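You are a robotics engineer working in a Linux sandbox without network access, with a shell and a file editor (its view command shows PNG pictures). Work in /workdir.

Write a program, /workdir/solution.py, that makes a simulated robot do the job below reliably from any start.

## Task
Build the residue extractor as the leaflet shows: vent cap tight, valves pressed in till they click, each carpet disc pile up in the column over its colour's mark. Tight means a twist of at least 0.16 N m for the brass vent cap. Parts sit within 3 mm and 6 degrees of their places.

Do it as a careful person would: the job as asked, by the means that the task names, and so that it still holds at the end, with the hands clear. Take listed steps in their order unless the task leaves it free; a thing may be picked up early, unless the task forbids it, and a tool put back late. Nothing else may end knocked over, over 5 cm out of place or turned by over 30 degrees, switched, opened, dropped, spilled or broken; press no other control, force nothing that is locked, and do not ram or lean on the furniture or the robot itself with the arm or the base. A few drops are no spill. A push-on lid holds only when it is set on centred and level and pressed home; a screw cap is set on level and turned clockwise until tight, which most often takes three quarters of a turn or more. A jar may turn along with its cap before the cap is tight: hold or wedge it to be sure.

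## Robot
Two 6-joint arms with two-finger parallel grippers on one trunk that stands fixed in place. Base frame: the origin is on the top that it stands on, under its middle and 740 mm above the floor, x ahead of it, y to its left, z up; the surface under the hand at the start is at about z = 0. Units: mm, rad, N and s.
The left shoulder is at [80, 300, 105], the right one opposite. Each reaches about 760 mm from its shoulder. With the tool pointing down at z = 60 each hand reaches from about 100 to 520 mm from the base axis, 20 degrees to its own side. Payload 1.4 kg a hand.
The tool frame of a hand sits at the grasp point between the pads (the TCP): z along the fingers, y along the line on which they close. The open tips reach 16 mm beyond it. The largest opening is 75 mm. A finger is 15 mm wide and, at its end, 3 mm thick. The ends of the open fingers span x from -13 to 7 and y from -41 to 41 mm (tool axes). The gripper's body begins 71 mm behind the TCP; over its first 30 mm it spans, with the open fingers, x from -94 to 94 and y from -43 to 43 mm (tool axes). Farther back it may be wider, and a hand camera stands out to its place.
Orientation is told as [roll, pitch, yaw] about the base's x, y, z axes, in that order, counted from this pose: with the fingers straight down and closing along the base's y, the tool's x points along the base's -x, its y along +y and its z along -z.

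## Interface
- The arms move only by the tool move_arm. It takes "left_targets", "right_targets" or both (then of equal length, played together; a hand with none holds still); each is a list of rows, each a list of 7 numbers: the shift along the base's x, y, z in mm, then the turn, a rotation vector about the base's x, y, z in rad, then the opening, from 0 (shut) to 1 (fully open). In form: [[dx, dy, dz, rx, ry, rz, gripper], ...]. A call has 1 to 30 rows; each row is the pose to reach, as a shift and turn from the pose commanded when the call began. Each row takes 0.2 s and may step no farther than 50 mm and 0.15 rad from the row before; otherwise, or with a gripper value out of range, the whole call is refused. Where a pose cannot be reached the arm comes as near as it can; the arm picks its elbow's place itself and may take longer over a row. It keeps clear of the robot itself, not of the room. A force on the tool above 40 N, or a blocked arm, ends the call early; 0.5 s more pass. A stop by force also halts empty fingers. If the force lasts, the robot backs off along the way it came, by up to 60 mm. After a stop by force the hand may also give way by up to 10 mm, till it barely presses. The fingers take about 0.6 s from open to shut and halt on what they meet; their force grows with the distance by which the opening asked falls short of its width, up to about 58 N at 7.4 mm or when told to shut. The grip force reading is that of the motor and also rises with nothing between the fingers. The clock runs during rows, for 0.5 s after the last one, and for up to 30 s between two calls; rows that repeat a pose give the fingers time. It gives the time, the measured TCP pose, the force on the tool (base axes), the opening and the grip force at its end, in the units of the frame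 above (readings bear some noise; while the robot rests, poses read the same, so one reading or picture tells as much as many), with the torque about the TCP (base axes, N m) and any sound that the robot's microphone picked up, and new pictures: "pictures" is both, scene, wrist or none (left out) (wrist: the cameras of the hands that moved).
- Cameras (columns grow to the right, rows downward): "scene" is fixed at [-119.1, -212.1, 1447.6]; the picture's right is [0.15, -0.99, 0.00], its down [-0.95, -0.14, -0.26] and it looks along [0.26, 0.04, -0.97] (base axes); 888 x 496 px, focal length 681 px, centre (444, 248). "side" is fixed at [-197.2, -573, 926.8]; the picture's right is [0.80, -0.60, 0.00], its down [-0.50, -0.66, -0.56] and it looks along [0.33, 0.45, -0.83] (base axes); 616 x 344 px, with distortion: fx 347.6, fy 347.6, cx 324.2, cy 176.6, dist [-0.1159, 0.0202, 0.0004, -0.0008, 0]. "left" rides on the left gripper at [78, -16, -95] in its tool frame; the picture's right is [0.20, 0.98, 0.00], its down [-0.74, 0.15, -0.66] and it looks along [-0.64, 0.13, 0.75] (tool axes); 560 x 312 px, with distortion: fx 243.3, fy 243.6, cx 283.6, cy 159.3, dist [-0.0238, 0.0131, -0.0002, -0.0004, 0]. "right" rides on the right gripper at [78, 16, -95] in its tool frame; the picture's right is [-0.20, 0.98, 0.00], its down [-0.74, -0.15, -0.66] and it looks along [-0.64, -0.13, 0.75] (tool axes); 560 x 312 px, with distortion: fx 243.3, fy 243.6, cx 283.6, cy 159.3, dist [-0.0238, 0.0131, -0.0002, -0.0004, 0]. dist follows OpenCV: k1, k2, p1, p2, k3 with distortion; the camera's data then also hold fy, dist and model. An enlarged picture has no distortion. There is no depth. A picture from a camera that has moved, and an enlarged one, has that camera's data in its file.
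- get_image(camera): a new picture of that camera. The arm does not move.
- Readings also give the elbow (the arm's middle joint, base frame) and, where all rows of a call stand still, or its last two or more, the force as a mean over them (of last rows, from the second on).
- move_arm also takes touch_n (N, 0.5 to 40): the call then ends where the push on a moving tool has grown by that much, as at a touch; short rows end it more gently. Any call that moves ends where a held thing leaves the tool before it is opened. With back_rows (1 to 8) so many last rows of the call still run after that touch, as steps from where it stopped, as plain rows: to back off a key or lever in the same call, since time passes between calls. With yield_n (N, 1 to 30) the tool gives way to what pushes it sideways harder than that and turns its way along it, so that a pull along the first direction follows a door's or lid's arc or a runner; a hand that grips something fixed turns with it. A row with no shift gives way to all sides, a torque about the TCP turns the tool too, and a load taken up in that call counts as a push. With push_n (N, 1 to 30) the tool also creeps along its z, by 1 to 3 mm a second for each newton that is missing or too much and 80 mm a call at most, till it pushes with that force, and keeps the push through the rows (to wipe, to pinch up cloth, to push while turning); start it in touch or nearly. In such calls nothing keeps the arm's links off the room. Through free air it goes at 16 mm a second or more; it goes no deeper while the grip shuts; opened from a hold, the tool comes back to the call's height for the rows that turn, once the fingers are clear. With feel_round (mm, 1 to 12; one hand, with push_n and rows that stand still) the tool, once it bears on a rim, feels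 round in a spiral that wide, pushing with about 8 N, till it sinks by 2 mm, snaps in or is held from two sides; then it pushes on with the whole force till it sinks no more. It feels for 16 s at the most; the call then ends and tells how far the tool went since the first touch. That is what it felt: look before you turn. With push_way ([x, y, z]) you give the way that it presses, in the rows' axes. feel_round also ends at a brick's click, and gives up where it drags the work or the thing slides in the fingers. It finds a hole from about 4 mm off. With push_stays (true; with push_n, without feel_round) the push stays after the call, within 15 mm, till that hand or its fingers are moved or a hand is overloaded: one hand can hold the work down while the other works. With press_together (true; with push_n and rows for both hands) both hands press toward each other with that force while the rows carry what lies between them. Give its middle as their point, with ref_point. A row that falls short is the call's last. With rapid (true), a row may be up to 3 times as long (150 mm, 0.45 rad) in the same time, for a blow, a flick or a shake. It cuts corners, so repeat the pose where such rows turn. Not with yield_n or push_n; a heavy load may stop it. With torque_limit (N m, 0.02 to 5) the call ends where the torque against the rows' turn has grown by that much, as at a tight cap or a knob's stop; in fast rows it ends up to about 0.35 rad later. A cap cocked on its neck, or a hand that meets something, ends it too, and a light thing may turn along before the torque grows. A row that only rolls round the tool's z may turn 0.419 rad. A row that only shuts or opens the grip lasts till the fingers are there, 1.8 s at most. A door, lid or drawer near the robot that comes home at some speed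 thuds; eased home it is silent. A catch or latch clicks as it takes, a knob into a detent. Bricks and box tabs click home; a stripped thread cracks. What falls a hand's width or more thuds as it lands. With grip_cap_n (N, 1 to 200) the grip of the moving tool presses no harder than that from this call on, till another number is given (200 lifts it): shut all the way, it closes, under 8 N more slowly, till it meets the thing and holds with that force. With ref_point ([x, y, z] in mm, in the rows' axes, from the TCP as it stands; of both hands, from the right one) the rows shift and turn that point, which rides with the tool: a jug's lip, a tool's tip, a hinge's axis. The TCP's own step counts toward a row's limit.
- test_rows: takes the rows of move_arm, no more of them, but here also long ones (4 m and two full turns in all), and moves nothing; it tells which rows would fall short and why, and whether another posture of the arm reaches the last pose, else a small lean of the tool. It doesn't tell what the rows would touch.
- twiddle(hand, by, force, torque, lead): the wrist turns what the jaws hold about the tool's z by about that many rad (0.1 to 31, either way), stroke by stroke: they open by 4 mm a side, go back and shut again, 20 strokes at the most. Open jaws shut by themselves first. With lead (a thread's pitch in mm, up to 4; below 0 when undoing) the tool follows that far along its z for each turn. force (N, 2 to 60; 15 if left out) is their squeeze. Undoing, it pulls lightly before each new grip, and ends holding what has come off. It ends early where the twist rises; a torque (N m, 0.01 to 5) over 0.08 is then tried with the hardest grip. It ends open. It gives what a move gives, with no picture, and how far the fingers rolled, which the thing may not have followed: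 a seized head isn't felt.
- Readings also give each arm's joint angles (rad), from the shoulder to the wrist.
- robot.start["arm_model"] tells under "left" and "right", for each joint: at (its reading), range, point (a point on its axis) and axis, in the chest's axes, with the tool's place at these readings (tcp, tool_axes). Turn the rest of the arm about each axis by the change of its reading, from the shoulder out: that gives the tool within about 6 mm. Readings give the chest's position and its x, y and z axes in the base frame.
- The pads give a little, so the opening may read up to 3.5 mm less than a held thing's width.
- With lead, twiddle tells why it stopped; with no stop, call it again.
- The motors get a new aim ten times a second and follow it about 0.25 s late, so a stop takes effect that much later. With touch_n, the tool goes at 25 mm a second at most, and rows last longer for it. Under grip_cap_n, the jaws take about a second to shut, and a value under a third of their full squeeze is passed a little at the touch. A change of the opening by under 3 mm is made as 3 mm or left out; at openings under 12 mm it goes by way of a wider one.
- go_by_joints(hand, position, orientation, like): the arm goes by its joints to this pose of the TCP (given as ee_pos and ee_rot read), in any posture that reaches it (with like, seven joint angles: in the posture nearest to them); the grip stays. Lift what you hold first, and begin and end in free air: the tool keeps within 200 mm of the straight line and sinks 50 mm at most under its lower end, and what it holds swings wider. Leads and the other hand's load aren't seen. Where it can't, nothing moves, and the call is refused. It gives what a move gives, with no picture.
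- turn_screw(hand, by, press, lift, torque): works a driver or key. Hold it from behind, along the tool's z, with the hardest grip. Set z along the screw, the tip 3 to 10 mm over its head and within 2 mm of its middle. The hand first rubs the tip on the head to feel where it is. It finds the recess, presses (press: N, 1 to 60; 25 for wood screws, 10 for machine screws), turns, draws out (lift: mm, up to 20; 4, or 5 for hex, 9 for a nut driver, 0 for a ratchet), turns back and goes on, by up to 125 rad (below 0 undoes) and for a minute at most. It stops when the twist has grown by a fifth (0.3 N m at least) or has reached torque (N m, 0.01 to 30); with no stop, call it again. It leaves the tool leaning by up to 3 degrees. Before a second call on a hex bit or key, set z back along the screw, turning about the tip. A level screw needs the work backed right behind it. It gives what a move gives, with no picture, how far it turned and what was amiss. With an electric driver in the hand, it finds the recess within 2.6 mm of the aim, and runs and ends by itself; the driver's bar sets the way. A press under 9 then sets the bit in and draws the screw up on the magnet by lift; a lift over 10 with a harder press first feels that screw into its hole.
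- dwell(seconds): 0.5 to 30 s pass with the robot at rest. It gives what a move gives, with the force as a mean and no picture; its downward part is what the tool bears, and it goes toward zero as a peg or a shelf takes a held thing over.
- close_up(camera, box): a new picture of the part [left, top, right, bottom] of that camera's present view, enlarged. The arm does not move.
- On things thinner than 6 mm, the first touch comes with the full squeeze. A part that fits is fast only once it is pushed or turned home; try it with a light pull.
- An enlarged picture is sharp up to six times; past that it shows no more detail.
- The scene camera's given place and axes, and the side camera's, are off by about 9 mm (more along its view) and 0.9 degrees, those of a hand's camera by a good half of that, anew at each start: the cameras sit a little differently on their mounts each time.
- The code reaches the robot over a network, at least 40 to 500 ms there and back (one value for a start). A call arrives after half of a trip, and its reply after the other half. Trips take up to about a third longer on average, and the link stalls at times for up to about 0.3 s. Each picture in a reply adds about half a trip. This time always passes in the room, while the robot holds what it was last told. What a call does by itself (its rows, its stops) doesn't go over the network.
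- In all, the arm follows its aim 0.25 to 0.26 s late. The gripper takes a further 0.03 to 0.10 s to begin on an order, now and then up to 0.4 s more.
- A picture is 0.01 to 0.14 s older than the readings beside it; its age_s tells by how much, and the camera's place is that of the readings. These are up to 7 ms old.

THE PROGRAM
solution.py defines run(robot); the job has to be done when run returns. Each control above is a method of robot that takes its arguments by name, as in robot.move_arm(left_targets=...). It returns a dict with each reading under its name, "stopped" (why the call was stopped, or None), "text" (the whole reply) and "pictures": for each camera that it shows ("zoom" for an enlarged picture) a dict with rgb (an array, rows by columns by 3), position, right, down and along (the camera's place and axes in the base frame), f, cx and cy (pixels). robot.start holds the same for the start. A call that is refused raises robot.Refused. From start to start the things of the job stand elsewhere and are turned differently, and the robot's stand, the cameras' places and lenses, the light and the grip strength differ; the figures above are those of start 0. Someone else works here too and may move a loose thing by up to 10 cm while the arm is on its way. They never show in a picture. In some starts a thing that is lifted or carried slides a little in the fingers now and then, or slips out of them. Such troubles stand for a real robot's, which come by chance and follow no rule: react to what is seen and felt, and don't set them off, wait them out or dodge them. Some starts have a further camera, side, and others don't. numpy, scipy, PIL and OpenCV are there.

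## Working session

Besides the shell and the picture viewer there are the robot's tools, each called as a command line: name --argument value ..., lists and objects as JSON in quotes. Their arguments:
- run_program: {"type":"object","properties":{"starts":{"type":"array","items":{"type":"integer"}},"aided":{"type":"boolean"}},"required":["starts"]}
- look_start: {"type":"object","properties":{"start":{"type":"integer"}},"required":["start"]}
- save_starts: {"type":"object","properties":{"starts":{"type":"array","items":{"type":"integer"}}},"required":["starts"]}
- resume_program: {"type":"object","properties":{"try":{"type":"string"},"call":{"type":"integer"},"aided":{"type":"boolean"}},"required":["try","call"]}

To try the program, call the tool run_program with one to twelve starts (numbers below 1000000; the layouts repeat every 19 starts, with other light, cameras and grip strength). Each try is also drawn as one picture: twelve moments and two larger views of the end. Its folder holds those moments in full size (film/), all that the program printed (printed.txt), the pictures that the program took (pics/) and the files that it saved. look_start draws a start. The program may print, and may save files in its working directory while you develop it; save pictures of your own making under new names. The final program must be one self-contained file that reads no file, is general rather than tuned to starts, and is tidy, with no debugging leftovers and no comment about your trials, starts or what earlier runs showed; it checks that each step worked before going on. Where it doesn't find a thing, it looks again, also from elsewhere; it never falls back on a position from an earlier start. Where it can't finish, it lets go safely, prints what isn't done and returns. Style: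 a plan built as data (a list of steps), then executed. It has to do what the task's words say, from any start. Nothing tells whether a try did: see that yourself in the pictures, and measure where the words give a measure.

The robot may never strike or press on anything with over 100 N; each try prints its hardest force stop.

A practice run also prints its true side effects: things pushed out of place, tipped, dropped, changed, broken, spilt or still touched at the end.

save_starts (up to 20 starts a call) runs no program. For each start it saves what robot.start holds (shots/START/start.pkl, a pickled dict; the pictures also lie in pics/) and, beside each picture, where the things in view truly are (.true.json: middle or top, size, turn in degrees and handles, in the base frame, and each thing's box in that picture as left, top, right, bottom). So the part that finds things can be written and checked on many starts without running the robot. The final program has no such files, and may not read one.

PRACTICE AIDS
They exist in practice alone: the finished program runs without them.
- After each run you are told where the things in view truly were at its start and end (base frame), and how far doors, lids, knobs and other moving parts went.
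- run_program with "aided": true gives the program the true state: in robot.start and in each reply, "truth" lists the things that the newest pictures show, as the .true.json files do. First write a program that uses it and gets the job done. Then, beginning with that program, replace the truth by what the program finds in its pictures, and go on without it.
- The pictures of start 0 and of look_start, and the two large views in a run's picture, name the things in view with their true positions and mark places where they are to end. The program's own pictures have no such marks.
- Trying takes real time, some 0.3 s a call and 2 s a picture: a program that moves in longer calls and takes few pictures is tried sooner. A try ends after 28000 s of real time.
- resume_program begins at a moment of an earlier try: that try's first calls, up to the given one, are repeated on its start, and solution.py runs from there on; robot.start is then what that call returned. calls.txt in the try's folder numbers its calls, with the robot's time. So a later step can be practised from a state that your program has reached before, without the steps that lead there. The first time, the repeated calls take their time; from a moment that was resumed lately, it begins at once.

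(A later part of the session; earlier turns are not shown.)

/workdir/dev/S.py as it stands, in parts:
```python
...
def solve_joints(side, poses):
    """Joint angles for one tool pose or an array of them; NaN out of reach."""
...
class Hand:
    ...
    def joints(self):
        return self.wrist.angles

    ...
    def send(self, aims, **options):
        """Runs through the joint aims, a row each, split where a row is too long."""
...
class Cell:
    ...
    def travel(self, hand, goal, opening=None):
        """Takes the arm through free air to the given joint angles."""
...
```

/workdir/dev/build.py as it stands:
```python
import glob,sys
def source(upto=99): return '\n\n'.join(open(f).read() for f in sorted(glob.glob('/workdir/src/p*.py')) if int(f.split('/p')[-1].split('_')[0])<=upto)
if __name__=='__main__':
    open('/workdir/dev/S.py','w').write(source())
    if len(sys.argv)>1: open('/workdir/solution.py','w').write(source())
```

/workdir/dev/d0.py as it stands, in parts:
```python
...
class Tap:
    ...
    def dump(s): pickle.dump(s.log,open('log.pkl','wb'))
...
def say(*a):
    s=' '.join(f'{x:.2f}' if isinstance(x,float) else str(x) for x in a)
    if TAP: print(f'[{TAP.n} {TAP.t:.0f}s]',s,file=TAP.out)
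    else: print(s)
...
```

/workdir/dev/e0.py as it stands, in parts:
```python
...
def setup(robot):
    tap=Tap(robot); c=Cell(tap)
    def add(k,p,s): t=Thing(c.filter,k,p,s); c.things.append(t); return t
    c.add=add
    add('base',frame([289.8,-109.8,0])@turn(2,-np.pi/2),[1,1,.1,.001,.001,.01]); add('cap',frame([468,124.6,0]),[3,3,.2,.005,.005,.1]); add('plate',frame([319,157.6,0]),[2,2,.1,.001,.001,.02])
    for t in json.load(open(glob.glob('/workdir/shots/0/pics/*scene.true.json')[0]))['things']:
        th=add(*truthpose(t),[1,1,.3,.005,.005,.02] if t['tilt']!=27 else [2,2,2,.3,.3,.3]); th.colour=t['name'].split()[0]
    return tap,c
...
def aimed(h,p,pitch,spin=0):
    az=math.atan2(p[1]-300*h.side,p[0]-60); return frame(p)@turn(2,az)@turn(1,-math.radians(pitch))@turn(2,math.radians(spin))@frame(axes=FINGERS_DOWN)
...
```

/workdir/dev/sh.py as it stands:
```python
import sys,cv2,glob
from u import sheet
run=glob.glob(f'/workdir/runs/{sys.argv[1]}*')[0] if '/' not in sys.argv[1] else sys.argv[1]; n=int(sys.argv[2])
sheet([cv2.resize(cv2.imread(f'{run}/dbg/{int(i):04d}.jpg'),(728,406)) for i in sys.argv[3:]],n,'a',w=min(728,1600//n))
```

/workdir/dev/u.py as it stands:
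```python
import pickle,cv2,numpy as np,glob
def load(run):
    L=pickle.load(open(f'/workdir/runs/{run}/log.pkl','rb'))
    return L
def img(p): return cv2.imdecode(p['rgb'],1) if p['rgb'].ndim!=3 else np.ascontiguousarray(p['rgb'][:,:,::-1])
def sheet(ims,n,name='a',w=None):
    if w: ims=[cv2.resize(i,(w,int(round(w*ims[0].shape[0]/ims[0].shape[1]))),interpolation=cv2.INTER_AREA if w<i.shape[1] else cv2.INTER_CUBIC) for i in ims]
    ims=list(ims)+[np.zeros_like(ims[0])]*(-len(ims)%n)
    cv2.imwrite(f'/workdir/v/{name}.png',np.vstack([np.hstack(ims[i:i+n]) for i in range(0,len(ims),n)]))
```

View /workdir/v/a.png

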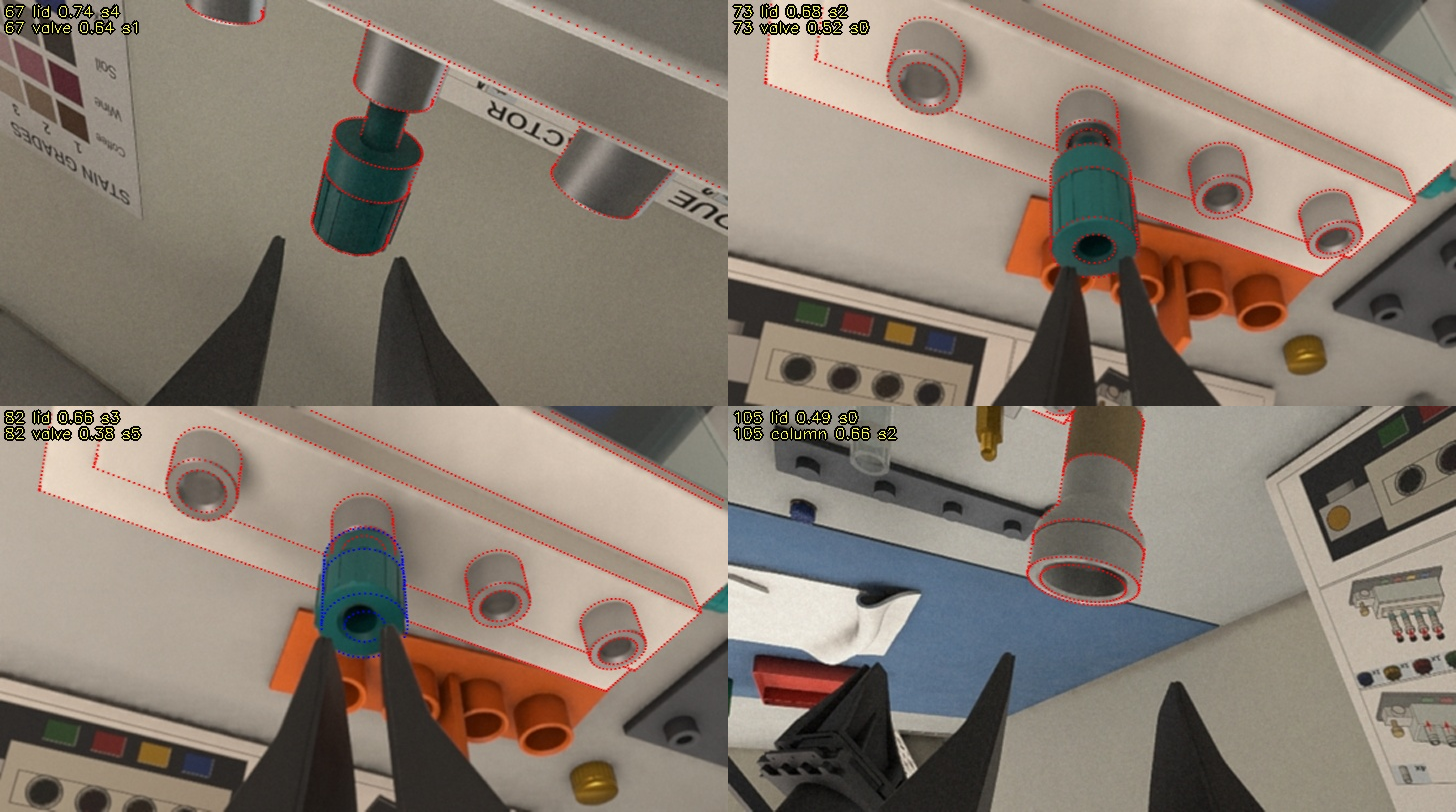

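```bash
cd /workdir; sed -n 15,60p runs/011_start19/out.txt | cut -c1-200; ls runs/011_start19/dbg | head -40 | tr '\n' ' '
```

```text
[18 33s] CHECKPOINT calib 18
[18 33s] ===== rack [434.97  -8.11  30.85]
[18 33s] plan left 1.85 lean 24.00 [-5.9  0.  60.2]
[18 33s] plan right 0.08 lean 24.00 [-0.  -5.9 60.2]
[20 37s]     fit rack sup 0.68 n 348 sur 21 f 442 [ 4.6  0.   1.1  1.4 -0.3 -1.5]
[22 40s]     fit rack sup 0.77 n 347 sur 11 f 1105 [-1.7  3.6  1.2  0.3 -0.4  0.1]
[22 40s] at grasp [-1.6   2.5  -1.27]
[22 40s]    trim [-1.6  2.5 -1.3] [-0.2 -0.1  0.1] [  0.   0.   0.   0. -17.   3.]
[24 44s] closed 5.40 35.80 local [ 0.51 -0.63  1.2 ]
[25 46s] lifted 5.40
[27 50s]     fit base sup 0.66 n 120 sur 4 f 243 [ 0.1  1.2 -1.8  0.1  0.1 -0. ]
[27 50s]     fit rack sup 0.75 n 345 sur 1 f 243 [ 0.7 -0.1  0.3  0.6  0.1 -0.2]
[27 50s] hover miss [ 0.59  1.7  -9.47] [ 0.74 -0.2  -0.22] local [18.88 -0.41 58.6 ] [ 114.22 -114.54  -24.35]
[29 52s]     fit base sup 0.57 n 192 sur 2 f 350 [-0.2 -0.9 -0.3 -0.1  0.2 -0.2]
[29 52s]     fit rack sup 0.73 n 349 sur 0 f 350 [-0.1  0.   0.  -0.  -0.2 -0.1]
[29 52s] miss [1.07 0.97 1.26] [ 0.54 -0.11 -0.07]
[29 52s]    trim [1.1 1.  1.3] [ 0.5 -0.1 -0.1] [ 0.  0.  0. -5.  0.  0.]
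[31 54s]     fit base sup 0.56 n 192 sur 0 f 351 [ 0.2 -0.2 -0.2 -0.   0.  -0.1]
[31 54s]     fit rack sup 0.74 n 349 sur 0 f 351 [-0.   0.   0.   0.  -0.1 -0. ]
[31 54s] miss [1.07 0.79 1.08] [ 0.46 -0.05 -0.09]
[31 54s]    trim [1.1 0.8 1.1] [ 0.5 -0.1 -0.1] [ 0.  0.  0. -4.  0.  0.]
[33 56s]     fit base sup 0.57 n 197 sur 1 f 351 [ 0.1 -0.1 -0.2 -0.   0.1 -0. ]
[33 56s]     fit rack sup 0.74 n 349 sur 0 f 351 [-0.  0.  0.  0. -0. -0.]
[33 56s] miss [1.11 0.81 0.8 ] [ 0.42  0.06 -0.11]
[33 56s]    trim [1.1 0.8 0.8] [ 0.4  0.1 -0.1] [ 0.  0.  0. -5.  0.  0.]
[35 58s]     fit base sup 0.58 n 197 sur 1 f 351 [ 0.  -0.1 -0.3 -0.   0.1 -0.1]
[35 58s]     fit rack sup 0.74 n 349 sur 0 f 351 [-0.  0.  0.  0. -0. -0.]
[35 58s] miss [1.18 0.76 0.48] [ 0.36  0.18 -0.14]
[35 58s]    trim [1.2 0.8 0.5] [ 0.4  0.2 -0.1] [ 0.  0.  0. -5.  0.  0.]
[37 62s] entered [2.73 3.16 2.5 ] [-2.3 -1.   0.2] [-0.13  0.    0.  ] [ 0. 22.  0.  0.  0.  0.]
[38 67s] down [-23.86   2.91 -50.75] [-9.  -0.3 19.7] [-0.57 -0.13 -0.28]
[41 70s]     fit base sup 0.45 n 370 sur 8 f 243 [-1.1  2.2  0.1  0.4 -0.1 -0. ]
[41 70s]     fit rack sup 0.15 n 323 sur 3 f 243 [-1.2  0.7 -2.4  0.4 -2.6  0.9]
[41 70s] seated [ -4.99 -14.44 -58.63] [0.03 0.03 1.  ]
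[41 70s]    truth orange vial rack [284.0, -110.0, 86.0] -91.00 56
[42 72s] CHECKPOINT rack 42
[42 72s] ===== vial [ 157. -217.   28.]
[42 72s] plan left 0.27 lean 24.00 [-5.9  0.  56.1]
[42 72s] plan right 0.16 lean 8.00 [-2.6  0.  57.3]
[44 75s]     fit vial sup 0.69 n 431 sur 49 f 802 [-7.5  3.8  2.3 -0.1  0.1  0.4]
[46 78s]     fit vial sup 0.64 n 439 sur 72 f 644 [-7.8  4.2  3.2  0.  -0.3  0.3]
[46 78s] at grasp [-1.46 -0.36  0.58]
[46 78s]    trim [-1.5 -0.4  0.6] [ 0.1 -0.1 -0.1] [ 0. -5.  0.  8.  0. 11.]
[48 82s] closed 21.60 16.60 local [ 1.18 -0.28  0.04]
[49 84s] lifted 21.60
[51 88s]     fit base sup 0.42 n 420 sur 6 f 243 [-2.3  2.3 -1.1  0.3  0.3  0.2]
0003.jpg 0005.jpg 0007.jpg 0012.jpg 0014.jpg 0016.jpg 0020.jpg 0022.jpg 0027.jpg 0029.jpg 0031.jpg 0033.jpg 0035.jpg 0041.jpg 0044.jpg 0046.jpg 0051.jpg 0052.jpg 0054.jpg 0056.jpg 0058.jpg 0060.jpg 0066.jpg 0069.jpg 0071.jpg 
```

```bash
cd /workdir/dev; python sh.py /workdir/runs/011_start19 2 22 27 35 41; python - <<'E'
from d0 import *
L=load('011_start19')
for n in range(27,39):
    m,k,r=L[n]
    if m=='move_arm':
        print(n,len(k['right_targets']),np.array(r['right_joint angles']).round(3).tolist(),r['right_ee_pos'],r['right_force'],np.array(k['right_targets'][-1]).round(3))
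E
```

```text
28 5 [0.792, -0.099, 0.0, 1.808, 1.079, 1.861, 0.726] [282.8, -102.1, 155.2] [-2.8, -0.8, -1.8] [ -0.89   0.48 -11.39   0.01   0.01  -0.     0.  ]
30 4 [0.791, -0.099, 0.0, 1.808, 1.079, 1.859, 0.724] [283.1, -102.2, 155.2] [-1.5, -0.2, 0.4] [ 0.84  0.45 -0.78 -0.    0.   -0.    0.  ]
32 4 [0.791, -0.099, 0.0, 1.808, 1.079, 1.859, 0.724] [283.2, -102.3, 155.3] [-0.8, -0.5, -0.4] [ 0.38 -0.07  0.04  0.    0.   -0.    0.  ]
34 4 [0.791, -0.101, 0.0, 1.808, 1.079, 1.859, 0.724] [283.3, -102.3, 155.3] [0.0, 1.3, 0.6] [ 0.25  0.1   0.13  0.   -0.   -0.    0.  ]
36 4 [0.791, -0.101, 0.0, 1.808, 1.061, 1.861, 0.724] [286.1, -99.4, 156.7] [0.6, 0.5, -0.7] [ 0.15  0.09  0.12  0.   -0.   -0.    0.  ]
37 7 [0.792, -0.096, 0.0, 1.808, 1.061, 1.861, 0.724] [286.0, -98.9, 155.2] [-2.3, -1.0, 0.2] [ 2.61  2.65 -5.37 -0.01  0.01  0.    0.  ]
38 23 [0.798, -0.136, 0.0, 2.042, 0.901, 1.787, 0.73] [263.9, -101.6, 102.9] [-9.0, -0.3, 19.7] [ -3.08  -3.86 -71.95   0.     0.01  -0.     0.  ]
```

View /workdir/v/a.png

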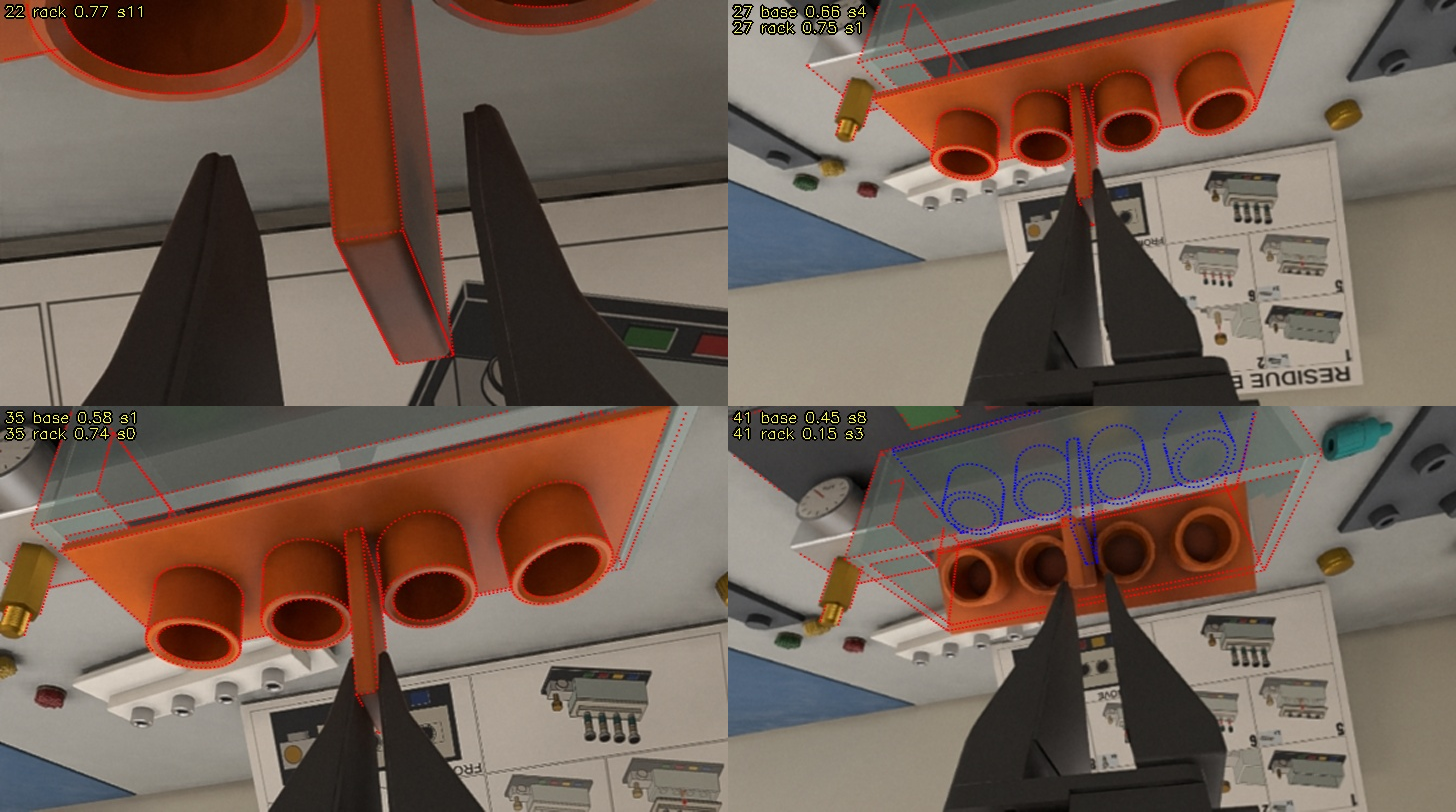

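```bash
cd /workdir; cp solution.py dev/x11.py; cat > solution.py <<'E'
import sys,traceback,os; sys.path.insert(0,'/workdir/dev')
from e0 import *
def run(robot):
    tap,c=setup(robot); n=int(os.getcwd().split('start')[-1])//19
    rng=np.random.default_rng(n); rec=[]
    try:
        h=c.hands[n%2]; s=h.side
        q0=solve_joints(s,aimed(h,np.array([330,200*s,190]),(15,70,30,-20)[n%4]))
        c.travel(h,q0); q0=h.wrist.joints.copy(); B=h.BAND
        sg=np.array([1,1,-1,1,1,-1])*(1 if n<2 else -1)
        for name,back,shape,hold in (('a',.012,(0,0,1),2),('b',.025,(0,0,1),2),('c',.025,(0,1),2),('d',.025,(0,0,.6,1),3),('e',.05,(0,.5,.85,1),2),('f',.025,(0,1),0)):
            for i in range(7):
                t=q0+rng.uniform(-.004,.004,6); a=t-sg*(B+back); b=t+sg*B
                aims=[a+(b-a)*u for u in shape]+[b]*hold+[t]
                h.send(aims); rec.append((name,t,h.wrist.joints.copy()))
            E=np.array([(q-t)*sg for nm,t,q in rec if nm==name])*1000; say(name,'mean',E.mean(0),'sd',E.std(0))
        for amp in (.008,.014,.02,.026,.034):
            out=[]
            for i in range(6):
                q=h.wrist.joints.copy(); w=sg*(1 if i<3 else -1); h.send([q+w*(B+amp),q]); out.append((h.wrist.joints-q)*w*1000)
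            say('pulse',amp,'\n',np.array(out).round(1))
    except Exception: say(traceback.format_exc())
    finally: tap.dump()
E
cd dev; python build.py
```

```text
(no output)
```

run_program --starts '[0,19,38,57]' --aided true

```text
start 0: the program ran to its end; ended at 109 s after 74 calls; force stops 0; side effects: none; picture: runs/012_start0/film.png
truly, at the start (base frame, mm): orange vial rack middle [435.0, -8.0, 31.0], turned -83.0 degrees; white extractor lid middle [452.0, -270.0, 21.0], turned -80.0 degrees; collecting vial middle [157.0, -217.0, 28.0], turned -144.0 degrees; filter column middle [489.0, 264.0, 34.0], turned -159.0 degrees; blue carpet disc middle [206.0, -507.0, 7.0], turned -50.0 degrees; collecting vial middle [134.0, -425.0, 28.0], turned 143.0 degrees; filter column middle [402.0, 263.0, 34.0], turned 126.0 degrees; yellow carpet disc middle [401.0, -402.0, 10.0], turned -180.0 degrees; collecting vial middle [139.0, -99.0, 28.0], turned 180.0 degrees; filter column middle [222.0, 36.0, 34.0], turned -166.0 degrees; red carpet disc middle [454.0, -411.0, 7.0], turned -65.0 degrees; collecting vial middle [244.0, -337.0, 28.0], turned -111.0 degrees; filter column middle [95.0, 114.0, 34.0], turned 6.0 degrees; green carpet disc middle [420.0, -458.0, 7.0], turned 37.0 degrees; teal flow valve middle [179.0, -35.0, 10.0], turned -144.0 degrees; teal flow valve middle [318.0, 69.0, 10.0], turned -85.0 degrees
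truly, at the end (base frame, mm): orange vial rack middle [435.0, -8.0, 31.0], turned -83.0 degrees; white extractor lid middle [452.0, -270.0, 21.0], turned -80.0 degrees; collecting vial middle [157.0, -217.0, 28.0], turned -144.0 degrees; filter column middle [489.0, 264.0, 34.0], turned -159.0 degrees; blue carpet disc middle [206.0, -507.0, 7.0], turned -50.0 degrees; collecting vial middle [134.0, -425.0, 28.0], turned 143.0 degrees; filter column middle [402.0, 263.0, 34.0], turned 126.0 degrees; yellow carpet disc middle [401.0, -402.0, 10.0], turned -180.0 degrees; collecting vial middle [139.0, -99.0, 28.0], turned 180.0 degrees; filter column middle [222.0, 36.0, 34.0], turned -166.0 degrees; red carpet disc middle [454.0, -411.0, 7.0], turned -65.0 degrees; collecting vial middle [244.0, -337.0, 28.0], turned -111.0 degrees; filter column middle [95.0, 114.0, 34.0], turned 6.0 degrees; green carpet disc middle [420.0, -458.0, 7.0], turned 37.0 degrees; teal flow valve middle [179.0, -35.0, 10.0], turned -144.0 degrees; teal flow valve middle [318.0, 69.0, 10.0], turned -85.0 degrees

start 19: the program ran to its end; ended at 119 s after 74 calls; force stops 0; side effects: none; picture: runs/012_start19/film.png
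truly, at the start (base frame, mm): orange vial rack middle [435.0, -8.0, 31.0], turned -83.0 degrees; white extractor lid middle [452.0, -270.0, 21.0], turned -80.0 degrees; collecting vial middle [157.0, -217.0, 28.0], turned -144.0 degrees; filter column middle [489.0, 264.0, 34.0], turned -159.0 degrees; blue carpet disc middle [206.0, -507.0, 7.0], turned -50.0 degrees; collecting vial middle [134.0, -425.0, 28.0], turned 143.0 degrees; filter column middle [402.0, 263.0, 34.0], turned 126.0 degrees; yellow carpet disc middle [401.0, -402.0, 10.0], turned -180.0 degrees; collecting vial middle [139.0, -99.0, 28.0], turned 180.0 degrees; filter column middle [222.0, 36.0, 34.0], turned -166.0 degrees; red carpet disc middle [454.0, -411.0, 7.0], turned -65.0 degrees; collecting vial middle [244.0, -337.0, 28.0], turned -111.0 degrees; filter column middle [95.0, 114.0, 34.0], turned 6.0 degrees; green carpet disc middle [420.0, -458.0, 7.0], turned 37.0 degrees; teal flow valve middle [179.0, -35.0, 10.0], turned -144.0 degrees; teal flow valve middle [318.0, 69.0, 10.0], turned -85.0 degrees
truly, at the end (base frame, mm): orange vial rack middle [435.0, -8.0, 31.0], turned -83.0 degrees; white extractor lid middle [452.0, -270.0, 21.0], turned -80.0 degrees; collecting vial middle [157.0, -217.0, 28.0], turned -144.0 degrees; filter column middle [489.0, 264.0, 34.0], turned -159.0 degrees; blue carpet disc middle [206.0, -507.0, 7.0], turned -50.0 degrees; collecting vial middle [134.0, -425.0, 28.0], turned 143.0 degrees; filter column middle [402.0, 263.0, 34.0], turned 126.0 degrees; yellow carpet disc middle [401.0, -402.0, 10.0], turned -180.0 degrees; collecting vial middle [139.0, -99.0, 28.0], turned 180.0 degrees; filter column middle [222.0, 36.0,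 34.0], turned -166.0 degrees; red carpet disc middle [454.0, -411.0, 7.0], turned -65.0 degrees; collecting vial middle [244.0, -337.0, 28.0], turned -111.0 degrees; filter column middle [95.0, 114.0, 34.0], turned 6.0 degrees; green carpet disc middle [420.0, -458.0, 7.0], turned 37.0 degrees; teal flow valve middle [179.0, -35.0, 10.0], turned -144.0 degrees; teal flow valve middle [318.0, 69.0, 10.0], turned -85.0 degrees

start 38: the program ran to its end; ended at 112 s after 74 calls; force stops 0; side effects: none; picture: runs/012_start38/film.png
truly, at the start (base frame, mm): orange vial rack middle [435.0, -8.0, 31.0], turned -83.0 degrees; white extractor lid middle [452.0, -270.0, 21.0], turned -80.0 degrees; collecting vial middle [157.0, -217.0, 28.0], turned -144.0 degrees; filter column middle [489.0, 264.0, 34.0], turned -159.0 degrees; blue carpet disc middle [206.0, -507.0, 7.0], turned -50.0 degrees; collecting vial middle [134.0, -425.0, 28.0], turned 143.0 degrees; filter column middle [402.0, 263.0, 34.0], turned 126.0 degrees; yellow carpet disc middle [401.0, -402.0, 10.0], turned -180.0 degrees; collecting vial middle [139.0, -99.0, 28.0], turned 180.0 degrees; filter column middle [222.0, 36.0, 34.0], turned -166.0 degrees; red carpet disc middle [454.0, -411.0, 7.0], turned -65.0 degrees; collecting vial middle [244.0, -337.0, 28.0], turned -111.0 degrees; filter column middle [95.0, 114.0, 34.0], turned 6.0 degrees; green carpet disc middle [420.0, -458.0, 7.0], turned 37.0 degrees; teal flow valve middle [179.0, -35.0, 10.0], turned -144.0 degrees; teal flow valve middle [318.0, 69.0, 10.0], turned -85.0 degrees
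truly, at the end (base frame, mm): orange vial rack middle [435.0, -8.0, 31.0], turned -83.0 degrees; white extractor lid middle [452.0, -270.0, 21.0], turned -80.0 degrees; collecting vial middle [157.0, -217.0, 28.0], turned -144.0 degrees; filter column middle [489.0, 264.0, 34.0], turned -159.0 degrees; blue carpet disc middle [206.0, -507.0, 7.0], turned -50.0 degrees; collecting vial middle [134.0, -425.0, 28.0], turned 143.0 degrees; filter column middle [402.0, 263.0, 34.0], turned 126.0 degrees; yellow carpet disc middle [401.0, -402.0, 10.0], turned -180.0 degrees; collecting vial middle [139.0, -99.0, 28.0], turned 180.0 degrees; filter column middle [222.0, 36.0, 34.0], turned -166.0 degrees; red carpet disc middle [454.0, -411.0, 7.0], turned -65.0 degrees; collecting vial middle [244.0, -337.0, 28.0], turned -111.0 degrees; filter column middle [95.0, 114.0, 34.0], turned 6.0 degrees; green carpet disc middle [420.0, -458.0, 7.0], turned 37.0 degrees; teal flow valve middle [179.0, -35.0, 10.0], turned -144.0 degrees; teal flow valve middle [318.0, 69.0, 10.0], turned -85.0 degrees

start 57: the program ran to its end; ended at 0 s after 0 calls; force stops 0; side effects: none; picture: runs/012_start57/film.png
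truly, at the start (base frame, mm): orange vial rack middle [435.0, -8.0, 31.0], turned -83.0 degrees; white extractor lid middle [452.0, -270.0, 21.0], turned -80.0 degrees; collecting vial middle [157.0, -217.0, 28.0], turned -144.0 degrees; filter column middle [489.0, 264.0, 34.0], turned -159.0 degrees; blue carpet disc middle [206.0, -507.0, 7.0], turned -50.0 degrees; collecting vial middle [134.0, -425.0, 28.0], turned 143.0 degrees; filter column middle [402.0, 263.0, 34.0], turned 126.0 degrees; yellow carpet disc middle [401.0, -402.0, 10.0], turned -180.0 degrees; collecting vial middle [139.0, -99.0, 28.0], turned 180.0 degrees; filter column middle [222.0, 36.0, 34.0], turned -166.0 degrees; red carpet disc middle [454.0, -411.0, 7.0], turned -65.0 degrees; collecting vial middle [244.0, -337.0, 28.0], turned -111.0 degrees; filter column middle [95.0, 114.0, 34.0], turned 6.0 degrees; green carpet disc middle [420.0, -458.0, 7.0], turned 37.0 degrees; teal flow valve middle [179.0, -35.0, 10.0], turned -144.0 degrees; teal flow valve middle [318.0, 69.0, 10.0], turned -85.0 degrees
truly, at the end (base frame, mm): orange vial rack middle [435.0, -8.0, 31.0], turned -83.0 degrees; white extractor lid middle [452.0, -270.0, 21.0], turned -80.0 degrees; collecting vial middle [157.0, -217.0, 28.0], turned -144.0 degrees; filter column middle [489.0, 264.0, 34.0], turned -159.0 degrees; blue carpet disc middle [206.0, -507.0, 7.0], turned -50.0 degrees; collecting vial middle [134.0, -425.0, 28.0], turned 143.0 degrees; filter column middle [402.0, 263.0, 34.0], turned 126.0 degrees; yellow carpet disc middle [401.0, -402.0, 10.0], turned -180.0 degrees; collecting vial middle [139.0, -99.0, 28.0], turned 180.0 degrees; filter column middle [222.0, 36.0,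 34.0], turned -166.0 degrees; red carpet disc middle [454.0, -411.0, 7.0], turned -65.0 degrees; collecting vial middle [244.0, -337.0, 28.0], turned -111.0 degrees; filter column middle [95.0, 114.0, 34.0], turned 6.0 degrees; green carpet disc middle [420.0, -458.0, 7.0], turned 37.0 degrees; teal flow valve middle [179.0, -35.0, 10.0], turned -144.0 degrees; teal flow valve middle [318.0, 69.0, 10.0], turned -85.0 degrees
```

```bash
cd /workdir; for s in 0 19 38; do cut -c1-150 runs/012_start$s/out.txt | grep -v "^ *!" | head -42 | awk 'NR<=6 || /pulse/ || (NR>6 && (NR%7==1||NR%7==2||NR%7==5))'; done; tail -3 runs/012_start57/out.txt
```

```text
[9 16s] a mean [-0.71  0.19 -6.87 -2.61 -3.44  0.7 ] sd [1.09 1.9  2.43 2.11 0.73 1.06]
[16 28s] b mean [ 0.55  1.19 -8.61 -7.52 -5.01  0.64] sd [1.47 1.09 1.7  1.2  1.91 1.72]
[23 40s] c mean [-0.85  1.02 -6.55 -3.53 -3.27  0.75] sd [1.17 1.44 1.62 1.37 1.43 0.88]
[30 55s] d mean [-1.12  2.5  -7.07 -5.98 -4.65  1.58] sd [1.09 2.12 2.59 2.5  0.84 1.43]
[37 70s] e mean [-1.26  0.7  -8.21 -6.27 -5.12  1.73] sd [1.12 0.76 1.08 1.54 0.95 1.18]
[44 79s] f mean [ -4.39  -4.54 -12.54 -11.68  -7.44  -6.63] sd [1.07 2.51 2.45 1.17 1.59 1.54]
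[50 85s] pulse 0.01 
 [[ 0.   2.3 -0.3  0.2 -1.9  3.5]
 [-0.3 -0.  -0.   0.   0.   3.6]
 [ 1.   0.5  1.1  0.5  0.1  2.5]
[56 91s] pulse 0.01 
 [[ 2.9  3.1 -0.2  0.4  0.4  5.1]
 [ 3.1  1.  -0.2  0.1  1.4  3.9]
 [ 5.3  0.4  3.8 -0.9  2.9 -0.2]
[62 97s] pulse 0.02 
 [[ 7.7  2.6  0.  -0.1  2.7  8.5]
 [ 4.3  0.2 -0.1 -0.2  2.6  5.4]
 [ 6.4  2.9  7.5  2.   3.4  2.3]
[68 103s] pulse 0.03 
 [[10.4 12.4  5.4  4.2  4.9 10.2]
 [ 6.5 10.7  6.   5.8  3.9  9.2]
 [ 8.5  5.5 12.1  5.9  4.5  7.6]
[74 109s] pulse 0.03 
 [[ 9.5 15.7  9.4  7.3  8.3 12.6]
 [ 9.5 11.5  5.1  5.4  5.3 11.7]
 [ 7.4  7.6 14.1  7.3  6.2  9.7]
[9 18s] a mean [ 1.76  7.37 -5.18  1.03  1.21 -1.53] sd [1.54 1.46 1.64 1.57 2.02 1.37]
[16 32s] b mean [-2.8   6.87 -8.84 -4.21 -4.89  0.85] sd [1.99 1.69 2.39 1.62 3.02 1.68]
[23 44s] c mean [-2.29  7.59 -6.24 -0.39 -2.8   0.24] sd [1.24 1.67 2.61 3.2  1.92 1.71]
[30 60s] d mean [-1.26  8.28 -4.   -0.83  0.58  0.63] sd [2.51 2.09 2.68 1.96 2.33 1.68]
[37 75s] e mean [-2.59  8.36 -3.8  -0.57 -2.07 -0.73] sd [2.55 1.92 3.18 2.52 2.74 2.16]
[44 85s] f mean [ -3.18   1.53 -11.17  -8.61  -6.69  -7.04] sd [1.53 1.64 2.04 1.13 1.67 1.58]
[50 92s] pulse 0.01 
 [[ 0.4  6.8  0.1  1.2  0.   1.7]
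 [-0.1  4.1 -0.4 -1.2  0.2  0.8]
 [-1.   4.4  0.5  0.1 -1.3  0.2]
[56 98s] pulse 0.01 
 [[ 3.8 10.3  0.1  4.1  2.6  2. ]
 [ 1.6 12.4  0.6  3.1  1.7  1.6]
 [ 2.9  4.1  7.5  6.4  4.6  1.6]
[62 105s] pulse 0.02 
 [[11.1 11.2  2.4  5.3  7.4  5.3]
 [ 5.2 10.2  0.5  2.   3.2  7.2]
 [ 7.6 10.4  8.6  4.9  7.9  2.3]
[68 112s] pulse 0.03 
 [[12.2 12.3  8.6 11.5 11.4 10.7]
 [ 8.6 11.9  4.4  6.1  7.2  5.3]
 [ 6.6 14.   9.8  6.4  7.5  6. ]
[74 119s] pulse 0.03 
 [[10.1 12.9 15.3 17.6  8.5 14.4]
 [ 9.9 12.8 10.6 11.3  7.2 11.8]
 [12.3  8.2 14.2  9.1 11.6  8.6]
[9 17s] a mean [-1.25 -3.16 -1.99 -4.12 -2.71  1.4 ] sd [2.21 1.66 2.33 2.58 1.69 2.47]
[16 30s] b mean [ 0.04  1.99 -0.39 -7.39 -4.79 -1.17] sd [1.51 1.67 1.64 1.26 1.82 2.25]
[23 41s] c mean [ 0.44  0.45 -0.38 -5.65 -2.97 -2.82] sd [2.22 3.38 1.98 2.46 2.11 1.31]
[30 57s] d mean [ 0.65  0.7  -0.5  -8.04 -2.44 -0.2 ] sd [1.1  1.98 2.77 1.84 2.05 1.26]
[37 72s] e mean [ -0.42   0.16  -2.85 -10.83  -5.58   0.06] sd [1.76 1.5  2.26 2.07 2.52 1.57]
[44 80s] f mean [ -2.94  -9.65  -5.41 -14.19  -7.12  -8.55] sd [2.21 1.54 2.28 1.8  1.65 1.21]
[50 86s] pulse 0.01 
 [[ 1.2  2.6  4.3 -0.1 -0.8  2.3]
 [ 0.6  0.   0.  -0.  -0.2  0.2]
 [ 1.1  5.6  0.4  0.4  0.9  1.3]
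[56 93s] pulse 0.01 
 [[ 2.7  2.1  2.3  0.4  1.9  4.4]
 [ 2.3  0.4  0.2 -0.4  1.   3.6]
 [ 2.6  6.7  1.3  1.2  0.2  3.5]
[62 99s] pulse 0.02 
 [[ 8.3  6.3  7.4  2.2  3.6  6. ]
 [ 3.6  6.5  8.   3.9  1.2  6.4]
 [ 5.1  5.2  1.3  0.7  1.8  6.6]
[68 105s] pulse 0.03 
 [[10.1 14.5 12.2  4.   3.1  7.5]
 [10.9 11.8 13.   5.2  6.8  4.8]
 [ 6.  11.   3.6  2.4  3.5  9. ]
[74 112s] pulse 0.03 
 [[12.9 12.2 13.5  6.7  6.8  9.7]
 [11.1 11.5 17.5 10.5  7.8 11.8]
 [11.1 17.1  8.3  6.9  8.9 10. ]
    raise Trouble(f"no free path for the {hand.name} arm")
S.Trouble: no free path for the right arm
```

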